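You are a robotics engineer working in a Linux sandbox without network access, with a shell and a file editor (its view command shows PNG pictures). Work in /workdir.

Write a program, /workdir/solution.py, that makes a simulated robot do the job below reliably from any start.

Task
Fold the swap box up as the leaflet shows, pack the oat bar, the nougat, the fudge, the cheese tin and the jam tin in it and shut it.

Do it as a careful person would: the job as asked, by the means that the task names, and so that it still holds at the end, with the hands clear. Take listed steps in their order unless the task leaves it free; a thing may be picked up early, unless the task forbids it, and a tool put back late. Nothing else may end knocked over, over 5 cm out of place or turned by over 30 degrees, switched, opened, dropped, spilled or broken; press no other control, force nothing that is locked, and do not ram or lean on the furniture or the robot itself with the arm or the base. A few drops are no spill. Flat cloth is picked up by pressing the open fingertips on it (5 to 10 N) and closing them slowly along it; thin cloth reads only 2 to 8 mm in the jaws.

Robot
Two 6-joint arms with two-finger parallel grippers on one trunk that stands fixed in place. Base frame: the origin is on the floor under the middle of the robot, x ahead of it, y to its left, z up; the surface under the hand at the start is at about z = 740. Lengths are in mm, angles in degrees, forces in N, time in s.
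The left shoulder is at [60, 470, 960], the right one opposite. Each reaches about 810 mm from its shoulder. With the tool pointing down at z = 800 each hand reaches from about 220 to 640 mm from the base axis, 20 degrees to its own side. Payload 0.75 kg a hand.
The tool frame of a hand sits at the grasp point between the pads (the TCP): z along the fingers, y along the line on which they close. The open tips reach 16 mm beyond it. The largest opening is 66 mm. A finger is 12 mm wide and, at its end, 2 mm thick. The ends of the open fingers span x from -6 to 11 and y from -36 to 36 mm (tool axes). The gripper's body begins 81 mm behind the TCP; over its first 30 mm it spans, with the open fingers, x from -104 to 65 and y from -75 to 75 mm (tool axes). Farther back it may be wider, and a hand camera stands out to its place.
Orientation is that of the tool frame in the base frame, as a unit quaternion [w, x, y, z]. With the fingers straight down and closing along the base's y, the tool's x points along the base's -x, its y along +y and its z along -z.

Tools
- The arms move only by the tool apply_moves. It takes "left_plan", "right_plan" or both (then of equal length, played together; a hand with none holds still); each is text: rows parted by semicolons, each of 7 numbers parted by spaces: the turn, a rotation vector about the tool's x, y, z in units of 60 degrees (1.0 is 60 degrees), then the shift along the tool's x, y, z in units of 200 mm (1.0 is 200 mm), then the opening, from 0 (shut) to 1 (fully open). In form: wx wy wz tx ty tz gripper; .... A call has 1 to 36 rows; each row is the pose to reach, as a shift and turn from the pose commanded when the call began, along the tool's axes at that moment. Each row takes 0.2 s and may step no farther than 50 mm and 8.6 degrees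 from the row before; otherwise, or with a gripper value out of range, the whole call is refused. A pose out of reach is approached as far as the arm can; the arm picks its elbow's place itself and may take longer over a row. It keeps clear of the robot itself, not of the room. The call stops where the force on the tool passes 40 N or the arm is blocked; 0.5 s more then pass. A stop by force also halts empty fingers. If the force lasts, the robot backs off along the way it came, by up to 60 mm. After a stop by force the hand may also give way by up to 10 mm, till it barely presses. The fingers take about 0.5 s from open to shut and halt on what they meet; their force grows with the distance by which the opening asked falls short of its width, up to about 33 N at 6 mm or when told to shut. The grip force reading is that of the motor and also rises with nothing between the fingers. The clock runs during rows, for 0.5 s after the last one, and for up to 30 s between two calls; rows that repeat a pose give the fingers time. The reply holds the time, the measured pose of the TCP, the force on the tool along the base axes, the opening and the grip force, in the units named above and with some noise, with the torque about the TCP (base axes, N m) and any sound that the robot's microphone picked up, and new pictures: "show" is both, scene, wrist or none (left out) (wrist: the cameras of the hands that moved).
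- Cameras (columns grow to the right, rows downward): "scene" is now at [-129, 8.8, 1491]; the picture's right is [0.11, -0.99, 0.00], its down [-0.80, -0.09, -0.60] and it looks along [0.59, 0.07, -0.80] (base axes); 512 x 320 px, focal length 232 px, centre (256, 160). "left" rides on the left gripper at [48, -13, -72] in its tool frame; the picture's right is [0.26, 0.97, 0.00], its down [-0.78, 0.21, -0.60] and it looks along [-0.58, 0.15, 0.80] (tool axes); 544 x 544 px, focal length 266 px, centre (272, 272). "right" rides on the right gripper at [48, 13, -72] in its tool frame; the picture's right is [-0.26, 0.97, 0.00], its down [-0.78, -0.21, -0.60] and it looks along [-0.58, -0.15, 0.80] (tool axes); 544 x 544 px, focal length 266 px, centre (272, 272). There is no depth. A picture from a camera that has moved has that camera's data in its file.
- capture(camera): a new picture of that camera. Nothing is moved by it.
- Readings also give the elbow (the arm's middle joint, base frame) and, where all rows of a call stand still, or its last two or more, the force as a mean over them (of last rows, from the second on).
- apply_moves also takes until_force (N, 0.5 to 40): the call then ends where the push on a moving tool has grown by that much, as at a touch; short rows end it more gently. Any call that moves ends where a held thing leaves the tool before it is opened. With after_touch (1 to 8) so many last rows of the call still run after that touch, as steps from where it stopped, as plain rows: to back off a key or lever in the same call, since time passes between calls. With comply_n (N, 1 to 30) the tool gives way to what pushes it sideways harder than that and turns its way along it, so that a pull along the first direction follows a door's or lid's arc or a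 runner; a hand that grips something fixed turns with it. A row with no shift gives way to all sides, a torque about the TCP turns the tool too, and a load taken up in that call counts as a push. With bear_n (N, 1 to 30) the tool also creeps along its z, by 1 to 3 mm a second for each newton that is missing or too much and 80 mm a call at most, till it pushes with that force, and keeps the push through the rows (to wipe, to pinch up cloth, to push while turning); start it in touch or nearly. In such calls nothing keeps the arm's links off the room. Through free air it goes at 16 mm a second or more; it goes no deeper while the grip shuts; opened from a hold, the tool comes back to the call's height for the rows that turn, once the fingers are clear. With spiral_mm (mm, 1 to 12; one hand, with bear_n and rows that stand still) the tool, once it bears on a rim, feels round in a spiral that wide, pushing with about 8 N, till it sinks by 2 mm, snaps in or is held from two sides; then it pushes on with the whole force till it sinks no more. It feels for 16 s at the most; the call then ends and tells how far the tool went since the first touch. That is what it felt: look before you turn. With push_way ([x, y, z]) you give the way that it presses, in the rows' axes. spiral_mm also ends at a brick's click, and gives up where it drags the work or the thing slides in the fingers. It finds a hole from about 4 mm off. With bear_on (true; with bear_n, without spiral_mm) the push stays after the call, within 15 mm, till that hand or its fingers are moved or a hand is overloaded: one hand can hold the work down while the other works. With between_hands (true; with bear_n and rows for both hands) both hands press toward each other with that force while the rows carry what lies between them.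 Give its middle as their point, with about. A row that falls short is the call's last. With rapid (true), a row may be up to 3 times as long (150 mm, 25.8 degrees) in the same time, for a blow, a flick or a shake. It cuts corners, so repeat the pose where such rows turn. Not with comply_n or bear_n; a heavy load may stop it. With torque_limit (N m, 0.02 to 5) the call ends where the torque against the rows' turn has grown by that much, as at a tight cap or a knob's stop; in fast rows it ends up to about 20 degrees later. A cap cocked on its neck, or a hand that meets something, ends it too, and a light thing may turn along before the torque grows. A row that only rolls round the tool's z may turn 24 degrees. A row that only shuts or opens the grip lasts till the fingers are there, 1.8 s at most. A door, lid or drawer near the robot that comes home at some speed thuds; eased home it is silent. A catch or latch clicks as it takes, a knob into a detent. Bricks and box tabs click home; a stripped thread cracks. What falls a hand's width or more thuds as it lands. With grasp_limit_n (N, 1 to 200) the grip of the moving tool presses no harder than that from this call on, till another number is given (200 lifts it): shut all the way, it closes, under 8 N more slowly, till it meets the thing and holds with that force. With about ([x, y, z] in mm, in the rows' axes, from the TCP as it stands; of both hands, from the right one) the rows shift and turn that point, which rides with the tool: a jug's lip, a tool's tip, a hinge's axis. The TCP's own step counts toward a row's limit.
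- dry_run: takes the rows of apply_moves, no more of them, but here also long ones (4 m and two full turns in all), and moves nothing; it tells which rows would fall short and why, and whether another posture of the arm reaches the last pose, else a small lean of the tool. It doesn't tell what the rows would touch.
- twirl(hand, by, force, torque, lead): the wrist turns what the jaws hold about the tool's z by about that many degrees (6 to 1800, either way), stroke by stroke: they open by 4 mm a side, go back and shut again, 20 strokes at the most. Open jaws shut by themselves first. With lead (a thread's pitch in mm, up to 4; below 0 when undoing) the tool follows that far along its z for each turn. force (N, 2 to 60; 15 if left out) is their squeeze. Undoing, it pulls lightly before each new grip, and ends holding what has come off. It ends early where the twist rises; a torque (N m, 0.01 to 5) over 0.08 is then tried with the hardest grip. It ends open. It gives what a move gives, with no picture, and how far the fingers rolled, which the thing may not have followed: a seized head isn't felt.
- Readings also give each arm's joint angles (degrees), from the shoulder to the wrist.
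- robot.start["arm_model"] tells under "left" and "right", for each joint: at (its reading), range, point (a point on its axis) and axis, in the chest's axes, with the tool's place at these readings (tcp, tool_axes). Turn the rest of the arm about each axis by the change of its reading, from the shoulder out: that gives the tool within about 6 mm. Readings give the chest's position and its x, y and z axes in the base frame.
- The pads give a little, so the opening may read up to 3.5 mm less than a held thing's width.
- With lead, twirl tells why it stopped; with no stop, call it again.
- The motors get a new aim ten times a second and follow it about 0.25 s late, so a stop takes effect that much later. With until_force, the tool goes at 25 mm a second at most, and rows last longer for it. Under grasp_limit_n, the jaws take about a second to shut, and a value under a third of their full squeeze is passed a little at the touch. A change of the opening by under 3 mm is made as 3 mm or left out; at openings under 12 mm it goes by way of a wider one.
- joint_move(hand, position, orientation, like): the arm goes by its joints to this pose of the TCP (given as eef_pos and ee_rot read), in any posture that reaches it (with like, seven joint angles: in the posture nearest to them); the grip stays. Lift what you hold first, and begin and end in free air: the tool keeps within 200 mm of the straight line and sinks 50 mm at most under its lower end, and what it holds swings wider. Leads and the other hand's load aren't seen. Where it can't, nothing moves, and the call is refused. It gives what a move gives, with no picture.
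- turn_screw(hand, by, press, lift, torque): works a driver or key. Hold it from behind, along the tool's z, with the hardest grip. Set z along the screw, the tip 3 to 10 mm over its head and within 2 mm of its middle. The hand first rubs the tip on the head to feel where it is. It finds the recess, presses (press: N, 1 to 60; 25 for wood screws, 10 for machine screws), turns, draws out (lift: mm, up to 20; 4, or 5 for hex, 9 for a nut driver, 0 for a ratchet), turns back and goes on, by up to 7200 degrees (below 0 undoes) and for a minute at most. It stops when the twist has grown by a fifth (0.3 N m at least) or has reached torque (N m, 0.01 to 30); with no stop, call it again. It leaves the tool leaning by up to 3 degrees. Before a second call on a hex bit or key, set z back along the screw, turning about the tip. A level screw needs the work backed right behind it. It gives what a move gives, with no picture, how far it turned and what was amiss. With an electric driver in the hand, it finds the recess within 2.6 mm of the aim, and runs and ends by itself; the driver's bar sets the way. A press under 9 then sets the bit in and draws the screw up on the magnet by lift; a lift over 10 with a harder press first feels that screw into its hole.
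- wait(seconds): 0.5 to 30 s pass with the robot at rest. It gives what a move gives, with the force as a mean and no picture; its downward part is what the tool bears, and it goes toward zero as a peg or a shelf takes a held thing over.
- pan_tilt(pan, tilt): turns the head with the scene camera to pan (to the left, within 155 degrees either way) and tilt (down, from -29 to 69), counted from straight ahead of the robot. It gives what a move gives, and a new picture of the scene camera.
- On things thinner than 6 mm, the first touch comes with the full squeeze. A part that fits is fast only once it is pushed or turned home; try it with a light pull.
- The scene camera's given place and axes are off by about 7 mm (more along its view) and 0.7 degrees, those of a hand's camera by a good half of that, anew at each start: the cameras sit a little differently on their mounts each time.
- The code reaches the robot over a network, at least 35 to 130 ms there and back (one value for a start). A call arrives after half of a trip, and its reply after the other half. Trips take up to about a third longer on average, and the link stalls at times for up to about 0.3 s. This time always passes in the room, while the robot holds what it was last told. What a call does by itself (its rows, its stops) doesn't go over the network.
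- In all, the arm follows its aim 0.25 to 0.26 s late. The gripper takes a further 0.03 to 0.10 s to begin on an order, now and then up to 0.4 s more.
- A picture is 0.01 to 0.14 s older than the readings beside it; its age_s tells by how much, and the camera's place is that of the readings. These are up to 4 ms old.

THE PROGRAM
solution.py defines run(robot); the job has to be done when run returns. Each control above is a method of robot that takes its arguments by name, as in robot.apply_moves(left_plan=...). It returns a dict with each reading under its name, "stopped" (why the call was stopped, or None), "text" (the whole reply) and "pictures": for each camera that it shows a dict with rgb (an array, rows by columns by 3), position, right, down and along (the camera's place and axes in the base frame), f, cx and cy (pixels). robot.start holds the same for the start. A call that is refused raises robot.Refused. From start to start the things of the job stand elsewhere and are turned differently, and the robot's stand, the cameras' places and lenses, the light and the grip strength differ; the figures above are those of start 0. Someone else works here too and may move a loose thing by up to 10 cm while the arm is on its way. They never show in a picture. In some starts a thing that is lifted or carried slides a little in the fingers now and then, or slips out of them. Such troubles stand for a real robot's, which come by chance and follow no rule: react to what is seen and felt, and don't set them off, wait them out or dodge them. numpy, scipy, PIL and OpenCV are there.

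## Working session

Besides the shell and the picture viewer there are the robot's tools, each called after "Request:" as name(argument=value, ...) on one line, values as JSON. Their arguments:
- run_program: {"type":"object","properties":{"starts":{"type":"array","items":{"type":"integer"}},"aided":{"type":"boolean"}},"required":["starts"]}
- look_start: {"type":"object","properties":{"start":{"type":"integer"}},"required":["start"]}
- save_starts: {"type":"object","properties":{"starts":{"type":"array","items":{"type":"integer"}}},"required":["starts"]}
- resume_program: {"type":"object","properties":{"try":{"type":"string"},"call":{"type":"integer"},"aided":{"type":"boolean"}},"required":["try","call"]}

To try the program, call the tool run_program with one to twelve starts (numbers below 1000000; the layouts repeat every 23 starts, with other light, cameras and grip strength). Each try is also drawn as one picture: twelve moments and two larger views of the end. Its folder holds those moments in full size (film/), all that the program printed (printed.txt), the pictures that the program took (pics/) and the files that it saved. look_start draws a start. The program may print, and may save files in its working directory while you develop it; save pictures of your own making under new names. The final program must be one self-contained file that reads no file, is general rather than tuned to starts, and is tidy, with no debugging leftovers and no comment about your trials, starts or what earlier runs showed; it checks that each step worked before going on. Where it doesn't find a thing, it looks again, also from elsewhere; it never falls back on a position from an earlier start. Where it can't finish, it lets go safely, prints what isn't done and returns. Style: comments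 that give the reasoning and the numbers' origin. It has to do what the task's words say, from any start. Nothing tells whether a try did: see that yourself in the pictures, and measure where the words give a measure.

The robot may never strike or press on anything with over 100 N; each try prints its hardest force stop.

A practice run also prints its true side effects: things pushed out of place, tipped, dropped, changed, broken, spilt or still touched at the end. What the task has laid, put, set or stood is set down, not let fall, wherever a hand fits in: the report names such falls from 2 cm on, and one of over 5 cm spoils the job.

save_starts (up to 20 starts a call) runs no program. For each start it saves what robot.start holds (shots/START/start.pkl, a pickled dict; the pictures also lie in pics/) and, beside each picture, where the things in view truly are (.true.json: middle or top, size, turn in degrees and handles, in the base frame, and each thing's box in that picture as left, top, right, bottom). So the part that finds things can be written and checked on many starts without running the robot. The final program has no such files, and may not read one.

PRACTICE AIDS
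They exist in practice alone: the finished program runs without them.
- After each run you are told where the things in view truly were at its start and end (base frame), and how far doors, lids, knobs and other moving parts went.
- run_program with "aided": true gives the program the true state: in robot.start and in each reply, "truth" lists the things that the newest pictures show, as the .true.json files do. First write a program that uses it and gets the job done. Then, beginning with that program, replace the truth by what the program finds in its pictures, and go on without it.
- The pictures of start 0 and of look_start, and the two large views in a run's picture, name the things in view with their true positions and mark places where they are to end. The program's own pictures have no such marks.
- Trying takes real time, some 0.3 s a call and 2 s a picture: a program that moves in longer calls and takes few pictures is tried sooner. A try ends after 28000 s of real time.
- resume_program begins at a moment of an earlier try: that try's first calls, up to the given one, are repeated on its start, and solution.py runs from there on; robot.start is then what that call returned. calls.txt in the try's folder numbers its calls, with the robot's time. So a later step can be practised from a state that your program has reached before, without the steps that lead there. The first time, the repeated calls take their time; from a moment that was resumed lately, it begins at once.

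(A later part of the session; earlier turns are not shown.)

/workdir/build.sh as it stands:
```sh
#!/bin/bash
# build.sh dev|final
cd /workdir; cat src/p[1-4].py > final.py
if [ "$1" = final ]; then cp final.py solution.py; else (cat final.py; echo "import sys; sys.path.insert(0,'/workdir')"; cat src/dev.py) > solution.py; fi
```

```bash
cd /workdir; sed -n 1,330p src/p4.py
```

```text
# A crease resists with about 0.31 N m. It springs all the way back from the first 16
# degrees, and keeps 0.59 of what it is bent beyond them. So a panel that is to stand
# square by itself has to be bent to about 165 degrees.
CREASE_TORQUE = 310.0   # N mm


class Job(Hands):
    """The leaflet's steps. Each method named in steps makes one try and looks at the result."""

    def __init__(self, robot):
        super().__init__(robot)
        self.finished = set()   # hinges felt to have been squeezed flat, and packed things
        self.sightings = {}

    def steps(self):
        """What is to be done, in order: its name, its test, and one try at it."""
        def over(hinge, angle, felt=False):
            return lambda: self.box[hinge] > angle and (not felt or hinge in self.finished)

        yield "finding the blank", lambda: self.box is not None, self.calibrate
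        for su in (RIGHT, LEFT):
            name = f"{NAME_U[su]}_side"
            # From a side that leans out farther, the ears would bar the inner wall.
            yield name, over(name, 79), partial(self.side, su)
        for su, sv in product((LEFT, RIGHT), (BACK, FRONT)):
            name = f"{NAME_U[su]}_{NAME_V[sv]}_ear"
            yield name, over(name, 80, felt=True), partial(self.ear, su, sv)
        yield "front wall", over("front_wall", 27), self.front_wall
        yield "inner wall", self.is_locked, self.inner_wall
        yield "back wall", over("back_wall", 18), self.back_wall
        for su in (RIGHT, LEFT):
            name = f"{NAME_U[su]}_wing"
            yield name, over(name, 75, felt=True), partial(self.wing, su)
        yield "flap", over("flap", 35), self.flap
        for thing in THINGS:
            yield (f"packing the {thing.name}", partial(self.finished.__contains__, thing.name),
                   partial(self.pack, thing))
        yield "shutting the lid", self.is_shut, self.shut

    def achieve(self, done, attempt, tries=8):
        troubled = False
        for tried in range(tries + 1):
            try:
                if troubled:
                    self.recover()
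                    troubled = False
                if done():
                    return True
                if tried < tries:
                    attempt()
            except Trouble as trouble:
                print(f"Backing off: {trouble}")
                troubled = True
        return False

    def leave(self):
        """Let go, and take both hands well away from the box."""
        self.back_off()
        for arm in (self.right, self.left):
            try:
                self.park(arm)
            except Trouble as trouble:
                print(f"The {arm.hand} hand stays where it is: {trouble}")

    # The sides

    def side(self, su):
        name, arm = NAME_U[su], self.left
        self.brace(HOLD_SIDE[su], ABOVE[su], AT_SIDE[su])
        angle = self.box[f"{name}_side"]
        # The right side is the far one: there the hand leans out, and sags more.
        far = su == RIGHT
        if angle < 4:
            self.expected = {f"{name}_side": 8}
            section = Section(self.box, arm, (su * HALF_U, -15), (su, 0), -su, lean=20 * far)
            self.prise(section, WALL, push=13, lift=4 if far else 2)
        else:
            # Folded so far over, the side bends its ears back against the base.
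            self.expected = {f"{name}_side": 89, f"{name}_front_ear": -39, f"{name}_back_ear": -39}
            section = Section(self.box, arm, (su * HALF_U, 35), (su, 0), -su, lean=12 * far)
            self.fold_over(section, angle)
        self.look(ABOVE[su])

    def prise(self, section, length, push, lift=0):
        """Lift a flat panel by friction on its cut edge, so that it stays up by 8 degrees.

        No finger gets under card that lies flat, but one pushed against the edge
        carries it up along its arc, while the other hand takes that push.
        """
        arm, holder, out = section.arm, section.arm.other, section.out
        self.reach(arm, section.pose(length + 6, 12))
        arm.land(3)
        holder.bear(18, side=out * 3, settle=3, bear_on=True)
        arm.bear(5, section.pose(length - 1, section.tip()[1]), side=-out * 8, step=1.5, settle=4)
        # The tip has to leave the table slowly, or it jumps off the 3 mm edge.
        d, z, t = section.tip()
        arm.go(*[section.pose(d, z + up, t=t) for up in (0, 0, 0, .3, .6, .9, 1.2, 1.5, 2, 2.5, 3)],
               load=-out * 8)
        if push > 9:
            holder.bear(18, side=out * (push - 5), settle=3, bear_on=True)
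        arm.go(STAY, STAY, STAY, STAY, load=-out * push)
        d, _, t = section.tip()
        hinge, held = d - length, holder.tip()
        for first, last in ((5, 18), (20, 27), (28, 34)):
            # The upward force that, together with the push, makes the crease's torque.
            up = (CREASE_TORQUE / length - push * sin(0.9 * last)) / cos(0.9 * last)
            angles = np.linspace(first, last, int((last - first) * length / 90) + 2)
            arm.go(*[section.pose(hinge + length * cos(a), z + length * sin(a), t=t) for a in angles],
                   load=-out * push + Z * (up + lift))
            slid = (holder.tip() - held) @ out
            if norm(section.tip()[:2] - [hinge + slid, z]) < length - 9:
                break       # the tip is off the edge
        holder.bear(17, side=out * 3, settle=1, bear_on=True)
        arm.go(section.pose(length + 8, section.tip()[1] + 4), load=0, step=4)
        arm.go(section.pose(length + 8, 50))
        arm.take_height()
        holder.bear(17, Pose(holder.pose.p), settle=2, bear_on=True)

    def fold_over(self, section, start):
        """Get a finger under a lifted side, and fold that right over onto the base."""
        arm, holder, out = section.arm, section.arm.other, section.out
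        low = CARD / 2 + 5 * sin(section.lean)      # a leaning tip touches with its corner

        def behind(angle, radius, opening=30):
            return section.pose(radius * cos(angle) + CARD / 2 * sin(angle),
                                low + radius * sin(angle) - CARD / 2 * cos(angle), 0, opening)

        self.reach(arm, section.pose(WALL + 6, 12, 11))
        arm.land(3)
        table = section.tip()[1]
        holder.bear(18, side=out * 3, settle=2, bear_on=True)
        # At first the edge rides on the finger's face, with the tip this far below it.
        under = min(12, WALL * sin(start))
        arm.go(section.pose(WALL * cos(start), table + WALL * sin(start) - under + 1, 11),
               STAY, STAY, load=-out * 7, step=2 if start < 25 else 5)
        arm.go(*[section.pose(WALL * cos(a), table + WALL * sin(a) - np.interp(a, (30, 65), (under, 14)),
                              np.interp(a, (40, 75), (11, 0)))
                 for a in np.arange(min(start, 60) + 3, 66, 4)], load=-out * 7 + Z * 2)
        # The jaws close meanwhile, to keep the idle finger off the other hand.
        arm.go(behind(75, 35, OPEN), behind(90, 35, 55), behind(110, 37, 40), step=8, load=-out * 5)
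        arm.go(*[behind(a, 40) for a in (120, 130, 140, 150)], step=8, load=-out * 4 - Z * 10)
        for press, angle in ((16, 152), (21, 160), (25, 163)):
            arm.bear(press, Pose(np.r_[behind(angle, 42).p[:2], arm.want.p[2]]), step=3)
            d, z, _ = section.tip()
            if not 0 < bearing(d, z - low) < 158:
                break
        arm.bear(10, settle=4)
        arm.go(*[behind(a, 38) for a in np.linspace(163, 70, 6)], section.pose(30, 65, 0, 30),
               step=15, load=0)
        arm.take_height()
        holder.bear(17, Pose(holder.pose.p), settle=2, bear_on=True)

    # The ears and the wings. They hang on panels that give way to a push, so they are
    # first twisted in the jaws, and then squeezed flat against those panels.

    def ear(self, su, sv):
        side, name = f"{NAME_U[su]}_side", f"{NAME_U[su]}_{NAME_V[sv]}_ear"
        self.brace(HOLD_EAR[su, sv], ABOVE[su], AT_EARS[su])
        box = self.box
        if box[name] < 55:
            self.expected = {side: 87, name: 76}
            self.twist_ear(su, sv, box[name], box[side])
        else:
            self.expected = {side: 87, name: 93}
            self.squeeze(name, box.point(su * HALF_U, sv * EAR_V, 48), Z, box.way(0, sv),
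                         box.way(-su, 0), radius=34, start=72)
        self.look(ABOVE[su])

    def twist_ear(self, su, sv, start, side):
        arm = self.left

        def pinch(angle, opening=0, up=0, side=87):
            # 30 mm out from the hinge, which leans with the side; the pads are 35 mm up.
            u = HALF_U + 35 * cos(side) / sin(side) - 30 * sin(angle)
            roll = max(angle, -20)      # as far as the tool can roll
            axes = frame(-Z, self.box.way(su * sv * cos(roll), sin(roll)))
            return tip_at(self.box.point(su * u, sv * (EAR_V + 30 * cos(angle)), 25 + up),
                          axes, opening)

        self.reach(arm, pinch(start, 36, 35, side))
        arm.go(pinch(start, 36, 0, side), step=12)
        self.pinch_card(arm)
        angles = np.linspace(start, 162, int((162 - start) / 6.5))[1:]
        # An ear that is bent back scrapes on the card below it: carry it a little high.
        arm.go(*[pinch(a, up=3) for a in angles if a < 45], turn=8.2, load=Z * 2)
        arm.go(*[pinch(a) for a in angles if a >= 45], turn=8.2, load=0)
        arm.go(*[pinch(a) for a in np.linspace(162, 92, 10)[1:]], pinch(90, 24), STAY,
               pinch(90, 24, 35), pinch(90, 24, 70), turn=8.2)

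    @staticmethod
    def pinch_card(arm):
        arm.grip(0)
        if not 0.8 < arm.pose.w < 6:        # one layer reads about 2 mm
            raise Trouble("no card is in the jaws")

    def best_roll(self, arm, path):
        """The jaws work either way round: choose the way with the most room."""
        def margin(roll):
            rolled = [Pose(p, R @ roll, w) for p, R, w in path]
            body = min((middles[10:, 2] - radii[10:]).min()
                       for middles, radii in (spheres(arm.hand, pose) for pose in rolled))
            return min(arm.room(rolled), arm.gap(rolled), body - TABLE - 50)

        return max((np.eye(3), turned(Z * 180)), key=margin)

    def squeeze(self, name, end, toward, flat, inward, radius, start, lean=0, offset=0, aside=0):
        """Catch a half folded tab and its panel between the fingers, and shut them.

        end is the end of the hinge and toward leads along that to the hand. The tab
        points along flat at 0 degrees and along inward at 90. Fingertips are given in
        these two directions, the one behind the panel first. The hand leans inward by
        lean, works offset farther in, and comes and goes by way of aside.
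        """
        arm, roll = self.left, np.eye(3)

        def fingers(back, front, up=-28, opening=None, leant=1, out=0, shift=offset):
            back, front = (end + toward * up + flat * (a + out) + inward * (b + shift)
                           for a, b in (back, front))
            axes = frame(inward * sin(lean * leant) - toward * cos(lean * leant), front - back)
            return tip_at((back + front) / 2, axes @ roll,
                          min(OPEN, norm(front - back)) if opening is None else opening)

        def on_tab(angle):
            return radius * cos(angle) + CARD * sin(angle), radius * sin(angle) - CARD * cos(angle)

        edge, panel = on_tab(start)[0], (-radius, -CARD)
        first, last = ((-10, -32), (edge + 20, radius - 7)), (panel, (-radius, 15))
        roll = self.best_roll(arm, [fingers(*first, out=aside), fingers(*last)])
        self.reach(arm, fingers(*first, 45, OPEN, out=aside, shift=0))
        arm.go(fingers(*first, opening=OPEN, out=aside, shift=0),
               fingers(*first, opening=OPEN, shift=0), step=15)
        arm.go(fingers((-14, -5), (edge + 18, radius - 3)), step=6, turn=5)
        arm.drive(fingers((-20, -5), on_tab(92)), fingers(panel, on_tab(125), leant=0.5),
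                  step=6, turn=5, within=5, most=8)
        arm.go(fingers(panel, on_tab(145), opening=0, leant=0), fingers(*last, opening=0, leant=0),
               STAY, STAY, STAY, load=0, grasp_limit_n=200)
        if 3.2 < arm.pose.w < 9:            # two layers read 4 to 6 mm
            self.finished.add(name)
        wide = partial(fingers, (0, -30), (0, 36), leant=0, shift=0)
        arm.go(fingers(*last, opening=30, leant=0), wide(), wide(out=aside), wide(55, out=aside),
               step=15)

    def wing(self, su):
        name, arm = f"{NAME_U[su]}_wing", self.left
        self.carry(AT_LID)
        self.brace(HOLD_LID, OVER_LID)
        box = self.box
        hinge, along, inward = box.lid_frame(box["back_wall"], box["lid"])
        flat, roll = box.way(su, 0), np.eye(3)
        hinge = hinge + flat * WING_U

        def pinch(angle, opening=0, up=152):
            point = hinge + along * up + (flat * cos(angle) + inward * sin(angle)) * 26
            return tip_at(point, frame(-along, flat * sin(angle) - inward * cos(angle)) @ roll, opening)

        start = box[name]
        self.expected = {"back_wall": box["back_wall"], name: 60 if start < 40 else 92}
        if start < 40:
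            roll = self.best_roll(arm, [pinch(a) for a in np.linspace(start, 125, 5)])
            self.reach(arm, pinch(start, OPEN, 215))
            arm.go(pinch(start, OPEN), step=15)
            self.pinch_card(arm)
            arm.go(*[pinch(a) for a in np.linspace(start, 125, 18)[1:]], turn=8.2)
            arm.go(*[pinch(a) for a in np.linspace(125, 70, 8)[1:]], pinch(70, 30), STAY,
                   pinch(70, 30, 235), turn=8.2)
        else:       # the flap is in the way from above, so the hand comes in from the side
            self.squeeze(name, hinge + along * 170, along, flat, inward, radius=25, start=60,
                         lean=3, offset=10, aside=24)
        self.look(OVER_LID)

    # The front wall

    def before_front(self, d, z, opening, tilt, finger=-1):
        """The right hand with a fingertip d before the front hinge. Finger -1 is the outer one."""
        axes = self.astride(0, tilt).R
        return tip_at(self.box.point(0, -HALF_V - d, z), axes, opening, finger)

    def front_wall(self):
        """Bend the front wall up, with the wall top and the inner wall still in line with it."""
        arm, length = self.right, 101.5
        self.brace(HOLD_FRONT, FROM_FRONT, AT_FRONT)
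        if self.box["front_wall"] < 4:
            self.expected = {"front_wall": 9}
            self.prise(Section(self.box, arm, (0, -HALF_V), (0, -1), -1), length, push=8)
        else:
            self.expected = {"front_wall": 33}
            fork = partial(self.before_front, opening=50, tilt=42)
            self.reach(arm, fork(length + 10, 14))
            arm.land(3)
            table = self.box.local(arm.tip(-1))[2]
            arm.go(fork(length + 10, table + 1), fork(96, table + 1), fork(90, table + 6),
                   load=self.box.way(0, 2), step=5)
            # The finger slides in toward the hinge as it rises, to bend that crease alone.
            arm.go(*[fork(r * cos(a), r * sin(a)) for a, r in
                     ((15, 86), (30, 78), (45, 62), (60, 46), (72, 42), (82, 42))], step=8)
            arm.go(fork(35, 30), fork(95, 30), fork(130, 60), load=0, step=15)
            arm.take_height()
        self.look(FROM_FRONT)

    def is_locked(self):
        return self.link.clicks >= 2 and self.box["front_wall"] > 80

    def inner_wall(self):
        """Roll the inner wall over the ears, until both its tabs click into the base."""
        arm = self.right
        self.brace(HOLD_FRONT, FROM_FRONT, AT_LOCK)
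        wall, top, inner = (self.box[hinge] for hinge in ("front_wall", "wall_top", "inner_wall"))
        self.expected = {"front_wall": 89, "wall_top": 82, "inner_wall": 97}
        if wall > 75 and top + inner > 140:
            self.reach(arm, self.astride(12, 0, -83, 36))
        else:
            self.roll_inner_wall(wall, top, wall + top + inner)
        arm.go(self.astride(12, 0, -81, 29), self.astride(5, 0, -81, 29), step=6, load=0)
        arm.land()
        arm.bear(3)
        # Squeezing the foot of the walls and rocking the hand works the tabs to their slots.
        z = self.box.local(arm.tip())[2] + 1
        arm.go(self.astride(z, -6, -84), STAY, STAY, STAY, load=0, grasp_limit_n=200)
        for tilt in (6, -10, 6, -10, 10, -12):
            if self.link.clicks < 2:
                arm.go(self.astride(z, tilt, -87), turn=4)
        arm.go(self.astride(z, 0, -87))
        arm.go(Pose(w=30), STAY, STAY, self.astride(66, 0, -87, 30))
        if self.link.clicks >= 2:
            # The inner wall is now out of sight, and held where the tabs put it.
            self.box = self.box.bent(**self.expected)
            self.expected = {"front_wall": 89}
        self.look(FROM_FRONT)
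```

```bash
cd /workdir; sed -n 330,640p src/p4.py
```

```text
        self.look(FROM_FRONT)

    def roll_inner_wall(self, wall, top, slope):
        """The inner finger leads the inner wall round, and the outer one backs the front wall.

        slope is the inner wall's angle to the table. The ears stop the wall top at 97
        degrees and the sides stop the front wall at 90, so each crease bends in turn.
        """
        arm = self.right

        def on_inner(wall, top, slope, radius=32, off=2.5):
            bends = np.array([wall, wall + top, slope, slope - 90])
            lengths = np.array([WALL, WALL_TOP, radius, off])
            return np.array([lengths @ cos(bends), CARD / 2 + lengths @ sin(bends)])

        def leading(wall, top, slope):
            return self.before_front(*on_inner(wall, top, slope), 20 + wall / 3, 35, finger=1)

        outside = on_inner(wall, top, slope, off=10) + [30, 0]
        self.reach(arm, self.before_front(*outside, 20, 35, finger=1))
        arm.go(leading(wall, top, slope), leading(max(wall, 55), max(top, 8), max(slope, 71)),
               leading(75, max(top, 8), max(slope, 91)), leading(90, max(top, 14), max(slope, 116)),
               step=8, load=self.box.way(0, 3))
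        for outer, top, slope, radius in (((14, 44), 45, 148, 32), ((7, 36), 75, 179, 32),
                                          ((5, 26), 97, 215, 33), ((5, 18), 97, 245, 36)):
            span = on_inner(90, top, slope, radius) - outer
            arm.drive(self.before_front(*outer, norm(span), bearing(-span[0], span[1])),
                      step=5, load=self.box.way(0, sin(slope), cos(slope)) * 6, most=14)

    # The back wall and the flap

    def from_behind(self, point, slope, opening=OPEN, finger=1):
        """The left hand, pointing down a panel of that slope. Finger 1 is the one below it."""
        axes = frame(-self.box.way(0, cos(slope), sin(slope)), self.box.way(0, sin(slope), -cos(slope)))
        return tip_at(point, axes, opening, finger)

    def back_wall(self):
        """Tip the box forward to lift the lid, fork that, and raise the back wall with it.

        The long lid bends the back wall's crease before its own. That one is left
        unbent until the end: once it is soft, the lid would fold too early.
        """
        left, right = self.left, self.right
        self.carry(AT_LID)
        self.park(left)
        self.pinch_wall(40)
        box, grip = self.box, self.astride(20, u=40)
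        self.expected = {"back_wall": 28}

        def tipped(angle):
            turn, edge = turned(box.way(angle, 0)), box.point(0, -HALF_V - CARD / 2)
            return Pose(edge + turn @ (grip.p - edge), turn @ grip.R, 0)

        def lifting(slope):
            hinge, along, inward = box.lid_frame(min(slope, 90), max(slope - 90, 0))
            return self.from_behind(hinge + along * 183 - inward * 2 + box.way(-40, 0), min(slope + 8, 85))

        right.go(*[tipped(a) for a in (5, 10, 15, 20)])
        # The flap's end is now 115 mm up, and 3.5 mm more for each degree of the back wall.
        fork = self.from_behind(box.point(-40, 300, 98 + 3.5 * box["back_wall"]), 35)
        left.jump(moved(fork, Z * 150 - fork.R[:, 2] * 60))
        left.go(moved(fork, -fork.R[:, 2] * 60), fork)
        right.go(*[tipped(a) for a in (15, 10, 5, 0, -3)], load=-Z * 8)
        left.go(*[lifting(slope) for slope in range(30, 101, 5)])
        left.go(*[lifting(slope) for slope in range(100, 24, -8)])
        left.go(moved(left.want, box.way(0, 8, -12)), moved(left.want, box.way(0, 75, 15)))
        right.go(tipped(0), load=0)
        self.release_wall()
        self.look(OVER_LID)

    def flap(self):
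        arm = self.left
        self.carry(AT_LID)
        self.brace(HOLD_LID, OVER_LID)
        box = self.box
        start = box["flap"], box["back_wall"], box["lid"]

        def pinch(flap, back_wall, lid, opening=0, radius=14):
            hinge, along, inward = box.lid_frame(back_wall, lid)
            point = hinge + along * LID + (along * cos(flap) + inward * sin(flap)) * radius
            return self.from_behind(point, back_wall + lid + flap, opening, 0)

        self.expected = {"back_wall": 27, "flap": 56}
        self.reach(arm, pinch(*start, OPEN, 70))
        arm.go(pinch(*start, OPEN), step=15)
        self.pinch_card(arm)
        arm.go(*[pinch(*angles) for angles in np.linspace(start, (115, 24, 3), 17)[1:]], turn=8.2)
        arm.go(pinch(85, 25, 2), pinch(58, 26, 0), pinch(58, 26, 0, 40), STAY,
               pinch(58, 26, 0, 40, 75), turn=8.2)
        self.look(OVER_LID)

    # Packing

    def search(self, thing):
        """Look over the table and into the box, noting also the things still to come."""
        aims = [(330, -250), (500, -250), tuple(self.box.origin[:2]), (400, -400), (400, -100),
                (250, -250), (600, -250)]
        for k, aim in enumerate(aims):
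            self.aim_camera(self.right, np.r_[aim, TABLE], 330, (8, 0, 0) if k != 2 else (25, 60, 0))
            view = self.view(self.right)
            for other in THINGS:
                known = self.sightings.get(other.name)
                if other.name not in self.finished and (not known or known.mark < 0.7):
                    seen = sight(view, other, np.r_[aim, TABLE + THING_HEIGHT + 1], (150, 240))
                    if seen.mark > (known.mark if known else 0.5):
                        self.sightings[other.name] = seen
            if thing.name in self.sightings and self.sightings[thing.name].mark > 0.65:
                break
        if thing.name not in self.sightings:
            raise Trouble(f"the {thing.name} isn't in sight")

    def inspect(self, thing, grasp, near):
        """Look at a thing from 62 mm behind its grasp, where it shows between the fingers."""
        arm, hover = self.right, Pose(grasp.p - grasp.R[:, 2] * 62, grasp.R, OPEN)
        if norm(arm.want.p - hover.p) > 20:
            self.reach(arm, hover)
        arm.go(hover, STAY)
        view = self.view(arm)
        for half in (24, 130):
            seen = sight(view, thing, near, (half, half))
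            if seen.mark > 0.5:
                return seen
        return None

    def plan(self, thing, seen):
        """A grasp of the thing and the pose that sets it down level, both within reach.

        The jaws close across a bar. The hand leans along it as far as the reach calls
        for, and across it only if it must; more than 15 degrees would miss its side.
        A thing that can't go straight to its slot is first moved to a free place.
        """
        arm, opening = self.right, min(OPEN, thing.size[1] + 26)

        def grasp(top, heading, along, across):
            axes = turned(Z * (heading - 90)) @ turned(-Y * across) @ leaning(along, 90)
            # The lower fingertip ends 2 to 4 mm over the ground.
            depth = THING_HEIGHT / 2 - max(4, 2 + opening / 2 * sin(abs(across)))
            return tip_at(top - Z * THING_HEIGHT / 2 - axes[:, 2] * depth / axes[2, 2], axes, opening)

        others = [s.top for name, s in self.sightings.items() if name != thing.name]
        spare = max(grid((400, -260, TABLE + THING_HEIGHT), (60, 90), 30),
                    key=lambda place: min([norm(place - top) for top in others], default=0))
        slot = self.box.point(*thing.slot, CARD + THING_HEIGHT)
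        headings = range(-150, 181, 30) if is_tin(thing) else (seen.heading, seen.heading + 180)
        leans = list(product(range(0, 36, 5), (0,) if is_tin(thing) else (0, -8, 8, -15, 15)))
        # A tin lies so near the front wall that the fingers can't lean back far.
        for top, turn, most in ((slot, self.box.yaw, 15 if is_tin(thing) else 35), (spare, 0, 35)):
            for heading, (along, across) in sorted(product(headings, leans), key=lambda option: (
                    option[1][0] + 2.5 * abs(option[1][1]) - 4 * sin(option[0]))):
                pick, put = grasp(seen.top, heading, along, across), grasp(top, 90 + turn, along, across)
                over = between(moved(pick, Z * 75), moved(put, Z * 75), 300, 45)
                if along <= most and arm.room([moved(pick, Z * 75), pick, *over, put]) > 0:
                    return pick, put, top
        raise Trouble(f"the {thing.name} is out of reach")

    def is_stowed(self, thing, seen):
        """Near its slot, and clear of where the wings and the flap come down."""
        u, v, _ = self.box.local(seen.top + top_outline(thing, seen.heading)[0]).T
        return (np.abs(u).max() < 89 and -74 < v.min() and v.max() < 92
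                and norm(self.box.local(seen.top)[:2] - thing.slot) < 18)

    def pack(self, thing):
        arm = self.right
        self.carry(AT_PACK)
        if norm(self.left.want.p - PARKED["left"]) > 20:
            self.park(self.left)
        if thing.name not in self.sightings:
            self.search(thing)
        seen = self.sightings.pop(thing.name)
        pick, put, top = self.plan(thing, seen)

        # It may have been moved since: the last look comes just before the grasp.
        now = self.inspect(thing, pick, seen.top)
        if now is None:
            return
        if self.is_stowed(thing, now):
            return self.finished.add(thing.name)
        turn = (now.heading - seen.heading + 90) % 180 - 90
        if norm(now.top - seen.top) > 15 or abs(turn) > 15:
            self.sightings[thing.name] = now
            return
        turn = turned(Z * turn)
        pick = Pose(now.top + turn @ (pick.p - seen.top), turn @ pick.R, pick.w)
        arm.go(moved(pick, -pick.R[:, 2] * 25), pick, step=12)
        arm.grip(0, force=thing.grip)
        width = arm.pose.w
        if abs(width - thing.size[1]) > 7:
            raise Trouble(f"the {thing.name} isn't in the jaws")

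        # 75 mm clear the front wall. A bar goes down 12 mm before its place, past the ears.
        arm.carrying, put = True, put._replace(w=0)
        early = self.box.way(0, 0 if is_tin(thing) else -12)
        arm.by(Z * 75)
        self.check_held(thing, width)
        arm.go(moved(put, early + Z * 72), moved(put, early + Z * 22), moved(put, Z * 18), step=20)
        self.check_held(thing, width)
        arm.land(3)
        arm.carrying = False
        arm.go(Pose(w=min(OPEN, width + 8)), STAY, load=0)
        arm.by(-put.R[:, 2] * 62, step=15)
        arm.take_height()
        now = self.inspect(thing, put, top)
        if now and self.is_stowed(thing, now):
            self.finished.add(thing.name)
        elif now:
            self.sightings[thing.name] = now

    def check_held(self, thing, width):
        if self.right.pose.w < width - 6:
            raise Trouble(f"the {thing.name} has slipped out")

    # Shutting

    def is_shut(self):
        return self.box["back_wall"] > 80 and self.box["back_wall"] + self.box["lid"] > 177

    def shut(self):
        """Swing the lid over, tuck its flap in behind the inner wall and press it home."""
        left, right = self.left, self.right
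        self.look(OVER_LID)
        self.carry(AT_PACK)
        slope = self.box["back_wall"] + self.box["lid"]
        self.expected = {"back_wall": 88, "lid": 94, "flap": 85}
        if slope < 100:
            self.swing_lid()
        else:
            self.reach(right, self.on_lid(slope - 5, gap=35))
        if slope < 165:
            self.tuck_flap(slope if slope >= 100 else 156)
        right.go(self.on_lid(179, flap=0), step=5)
        right.land(12)
        right.bear(20)
        self.leave()
        self.link.call("wait", seconds=3)       # a lid that doesn't hold has risen by then
        self.look(FROM_FRONT)

    def swing_lid(self):
        """The left fingertips raise the back wall by the lid, and bend that to 66 degrees."""
        left, right, box = self.left, self.right, self.box

        def pushing(back_wall, lid, slope, up, gap=CARD):
            hinge, along, inward = box.lid_frame(back_wall, lid)
            return tip_at(hinge + along * up - inward * gap, leaning(90 - slope, box.yaw - 90))

        # A lid that has been bent before is pushed near its hinge, so that it stays straight.
        lid = box["lid"]
        start = box["back_wall"], lid, 22, 152 if lid < 10 else 50
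        self.park(left)
        self.pinch_wall()
        first = pushing(*start, gap=12)
        self.reach(left, moved(first, box.way(0, 55, 15)))
        left.go(first)
        right.go(load=-Z * 4)
        left.go(*[pushing(*step) for step in np.linspace(start, (90, max(lid, 8), 26, start[3] - 12), 10)],
                pushing(90, max(lid, 18), 28, 140), step=12)
        # The right hand leans out of the lid's way, and stays as a stop for the box.
        right.go(self.before_front(2, 20, 32, 0), STAY,
                 *[self.before_front(2 + tilt / 60, 20 + 0.3 * tilt, 32, tilt) for tilt in (15, 30, 45, 55)],
                 load=0)
        left.go(*[pushing(90, max(lid, angle), 26 + angle / 4, up)
                  for angle, up in ((28, 138), (40, 132), (50, 120), (60, 105))], step=10)
        right.by(box.way(0, -70, 10))
        left.go(pushing(90, 66, 42, 100), step=5)
        right.go(tip_at(box.point(0, -150, 160), self.on_lid(156).R), self.on_lid(156, gap=35),
                 self.on_lid(161), step=20)
        left.go(pushing(90, 66, 42, 100, gap=50), tip_at(box.point(0, 135, 110), left.want.R))

    def on_lid(self, slope, flap=None, lean=30, gap=3.5):
        """The right hand with a finger on the lid and, given its angle, one on the flap.

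        Both are 28 mm from the flap's crease, on the outside.
        """
        hinge, along, inward = self.box.lid_frame(90, slope - 90)
        crease = hinge + along * LID
        upper = crease - along * 28 - inward * gap
        if flap is None:
            return tip_at(upper, self.astride(0, lean).R)
        lower = (crease + (along * cos(flap) + inward * sin(flap)) * 28
                 + (along * sin(flap) - inward * cos(flap)) * 3.5)
        span = upper - lower
        return tip_at((upper + lower) / 2, frame(np.cross(span, self.box.way(1, 0)), span), norm(span))

    def tuck_flap(self, slope):
        """With the left hand as a stop behind the box, push the flap in and lower the lid."""
        left, right, box = self.left, self.right, self.box
        right.go(*[self.on_lid(s) for s in np.arange(slope, 161, 5)], self.on_lid(161), step=10)
        stop = partial(tip_at, axes=leaning(10, box.yaw - 90, 180), opening=OPEN)
        left.jump(stop(box.point(0, 135, 110)))
        left.go(stop(box.point(0, 125, 12)), stop(box.point(0, 100, 12)), step=15)
        left.land(8)
        left.go(load=box.way(0, -5, -18))
        right.go(self.on_lid(161, lean=10), self.on_lid(161, 20), self.on_lid(161, 50), step=8, turn=5)
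        # At 112 degrees the flap's end passes inside the inner wall.
        right.drive(*[self.on_lid(161, flap) for flap in (65, 80, 95, 112)], step=5, turn=5,
                    load=box.way(0, 8), most=20)
        right.go(self.on_lid(166, 112), self.on_lid(171, 112), step=4)
        right.go(self.on_lid(171, 90), self.on_lid(172, 55), self.on_lid(173, 30), self.on_lid(176, 10),
                 step=5, turn=5, load=0)


def run(robot):
    job = Job(robot)
    steps = list(job.steps())
    for k, (_, done, attempt) in enumerate(steps):
        if not job.achieve(done, attempt):
            print("Not done: " + ", ".join(name.replace("_", " ") for name, *_ in steps[k:]))
            break
    else:
        print("The box is folded, packed and shut.")
    job.leave()
```

```bash
cd /workdir; cat cn.py lg.sh vl.py fake2.py | head -150; ./build.sh dev; python3 -c "import ast;ast.parse(open('solution.py').read())"
```

```text
import pickle,sys,glob
"""cn.py run_start call|=stage [done]"""
r,st=sys.argv[1].split('_'); d='runs/%03d_start%s'%(int(r),st); H=pickle.load(open(d+'/state.pkl','rb'))
k=min(k for k in H if H[k]['mem'].get('done',0)>=int(sys.argv[2][1:])) if sys.argv[2][0]=='=' else int(sys.argv[2]); t=H[k]['t']
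L=[l.split() for l in open(d+'/calls.txt') if l[0].isdigit()]
print(d,k,min((l for l in L if l[3]!='capture'),key=lambda l:abs(float(l[1])-t)))
open('resume.txt','w').write('/workdir/'+d+' '+' '.join(sys.argv[3:]))
#!/bin/bash
# lg.sh run start from [to] : compact log
sed -n "$([ $3 = 0 ] && echo 1 || echo "/== $3 /"),/== ${4:-99} /p" runs/0$1_start$2/log.txt | grep -v 'look pre' | sed 's/ d\[[^]]*\]\( [0-9]*\/[0-9]*\)*//; s/ box \[ */ [/; s/  */ /g; s/\[ /[/g; s/(the readings.*//' | cut -c1-170
import pickle,glob,sys,numpy as np,cv2,eye
from mont import mont
np.set_printoptions(precision=1,suppress=True,linewidth=200)
def load(f):
    d=pickle.load(open(f,'rb')); mem={'calib':d['calib'],'tan':d['tan']}
    d['V']=[eye.View(n,p,q,mem,l) for n,p,q,l in d['shots']]
    if d.get('gauge') is not None: d['xt']=np.r_[d['tpose']+d['gauge'],[d['true'][k] for k in eye.HINGES]]
    return d
def path(r,n): 
    a,b=r.split('_'); return glob.glob('/workdir/runs/%03d_start%s/looks/%04d_*.pkl'%(int(a),b,int(n)))[0]
if __name__=='__main__':
    ims=[];lab=[]
    for a in sys.argv[3:]:
        r,n,k=a.split(':'); d=load(path(r,n)); ims.append(d['V'][int(k)].rgb[:,:,::-1].copy()); lab.append(a)
    mont(ims,'/tmp/m.png',int(sys.argv[1]),float(sys.argv[2]),lab)
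"""offline stand-in for final.py: follows commands exactly, warns on reach / joint limits / clearances"""
import sys,json,pickle,copy,numpy as np
import final as F
from final import *
np.set_printoptions(precision=0,suppress=True,linewidth=200)
F.STIFFNESS*=8
class Fake:
    class Refused(Exception): pass
    def __init__(s,start):
        s.start=pickle.load(open(f'/workdir/shots/{start}/start.pkl','rb')); s.T={t['name']:t for t in json.load(open(f'/workdir/shots/{start}/pics/000_scene.true.json'))['things']}
        s.st={h:Pose(np.array(s.start[h+'_eef_pos']),Rotation.from_quat(np.roll(s.start[h+'_ee_rot'],-1)).as_matrix(),66.) for h in SIDE}; s.n=s.t=0; s.said={}; s.q={h:inverse(h,*s.st[h][:2]) for h in SIDE}
    def chk(s,w):
        for h in SIDE:
            q=inverse(h,*s.st[h][:2],s.q[h])
            if q is None: w['reach '+h]=s.st[h].p; continue
            if np.abs(q-s.q[h]).max()>45: w['jerk '+h]=q-s.q[h]
            s.q[h]=q
            if min(*(q-LOWEST),*(HIGHEST-q))<3 or q[2]>152: w['joint '+h]=q
            P,r=spheres(h,s.st[h]); d=norm(np.maximum(P[:,[0,2]]-DECK,0))-r
            for k,z,lim in(('table',(P[10:,2]-r[10:]).min()-740,22),('parts',(P[:,2]-r+999*(P[:,1]+r<400)).min()-740,50),('deck',d.min(),10)):
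                if z<lim: w[k+' '+h]=min(z,w.get(k+' '+h,99))
        (P,r),(Q,t)=[spheres(h,s.st[h]) for h in SIDE]; d=(norm(P[:,None]-Q)-r[:,None]-t).min()
        if d<12: w['hands']=min(d,w.get('hands',99))
    def rep(s,w):
        s.n+=1; f=sys._getframe(); o=[]
        while f:
            if isinstance(f.f_locals.get('self'),Hands): o.append(f'{f.f_code.co_name}:{f.f_lineno}')
            f=f.f_back
        for k,v in w.items():
            if s.n-s.said.get(k,-99)>6: print('  WARN',s.n,o[:3],k,np.round(v,0))
            s.said[k]=s.n
        r=dict(s.start); r.update(stopped=None,text='click' if o and o[0].startswith('inner_wall') else '',t=s.t); names=[x.split(':')[0] for x in o]
        for h in SIDE:
            p,R,g=s.st[h]; q=s.q[h]; k=-SIDE[h]
            if g<1: g=9 if 'pinch_wall' in names else 5 if 'squeeze' in names else s.width if 'pack' in names and h=='right' else 2
            r.update({h+'_eef_pos':p,h+'_ee_rot':np.roll(Rotation.from_matrix(R).as_quat(),1),h+'_grip_width':g,h+'_joint angles':[k*q[0],q[1],0,q[2],k*q[3],q[4],k*q[5]]})
        return r
    def apply_moves(s,left_plan=None,right_plan=None,**kw):
        h='left' if left_plan else 'right'; p0,R0,_=s.st[h]; w={}; prev=np.zeros(7)
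        for r in np.array([[float(v) for v in r.split()] for r in (left_plan or right_plan).split(';')]):
            assert norm(r[3:6]-prev[3:6])*200<50.01 and norm(turn_of(turned(prev[:3]*60).T@turned(r[:3]*60)))<8.6; prev=r
            p,R,g=p0+R0@r[3:6]*200,R0@turned(r[:3]*60),r[6]*66
            if 'bear_n' in kw: p[2]+=743-min((p+R@[0,k*g/2,16])[2] for k in(-1,1))
            s.st[h]=Pose(p,R,g); s.chk(w); s.t+=.2
        s.t+=.5
        return s.rep(w)
    def wait(s,seconds): return s.rep({})
    def pan_tilt(s,**kw): return s.rep({})
class J(Job):
    skew=0
    def calibrate(s):
        t=s.link.robot.T['swap box']; s.park(s.right); s.park(s.left)
        for a in s.arms.values():
            for x,y,z,*l in CALIBRATION[a.hand]: a.jump(Pose(np.array([x,y,TABLE+z]),leaning(*l),OPEN))
            s.park(a)
        s.box=Box(np.r_[t['centre'][:2],t['yaw'],np.zeros(14)])
    def drag(s,place): super().drag(place); s.box=s.box.placed(s.box.origin,YAW+s.skew)
    def look(s,stand=None):
        if stand: s.aim_camera(s.arms[stand.hand],s.box.point(stand.u,stand.v),*stand[3:])
        s.box=s.box.bent(**s.expected); s.expected={}
    def view(s,arm=None): return None
    def pack(s,t): s.link.robot.width=t.size[1]; super().pack(t)
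    def inspect(s,thing,grasp,near): s.cur=Sighting(near,90 if near[1]>-50 else s.link.robot.T.get(thing.name,{'yaw':90})['yaw'],1); r=super().inspect(thing,grasp,near); s.cur=None; return r
def fsight(view,thing,middle,half):
    if getattr(job,'cur',None): return job.cur
    t=job.link.robot.T.get(thing.name,{'centre':[400,-300],'yaw':90}); return Sighting(np.r_[t['centre'][:2],759],t['yaw'],1)
F.sight=fsight
if __name__=='__main__':
    f=Fake(int(sys.argv[1])); job=J(f); job.skew=float(sys.argv[2]) if len(sys.argv)>2 else 0
    for name,done,attempt in job.steps():
        if not job.achieve(done,attempt,4): print('NOT DONE',name); break
    job.leave(); print('calls',f.n,'t',round(f.t))
```

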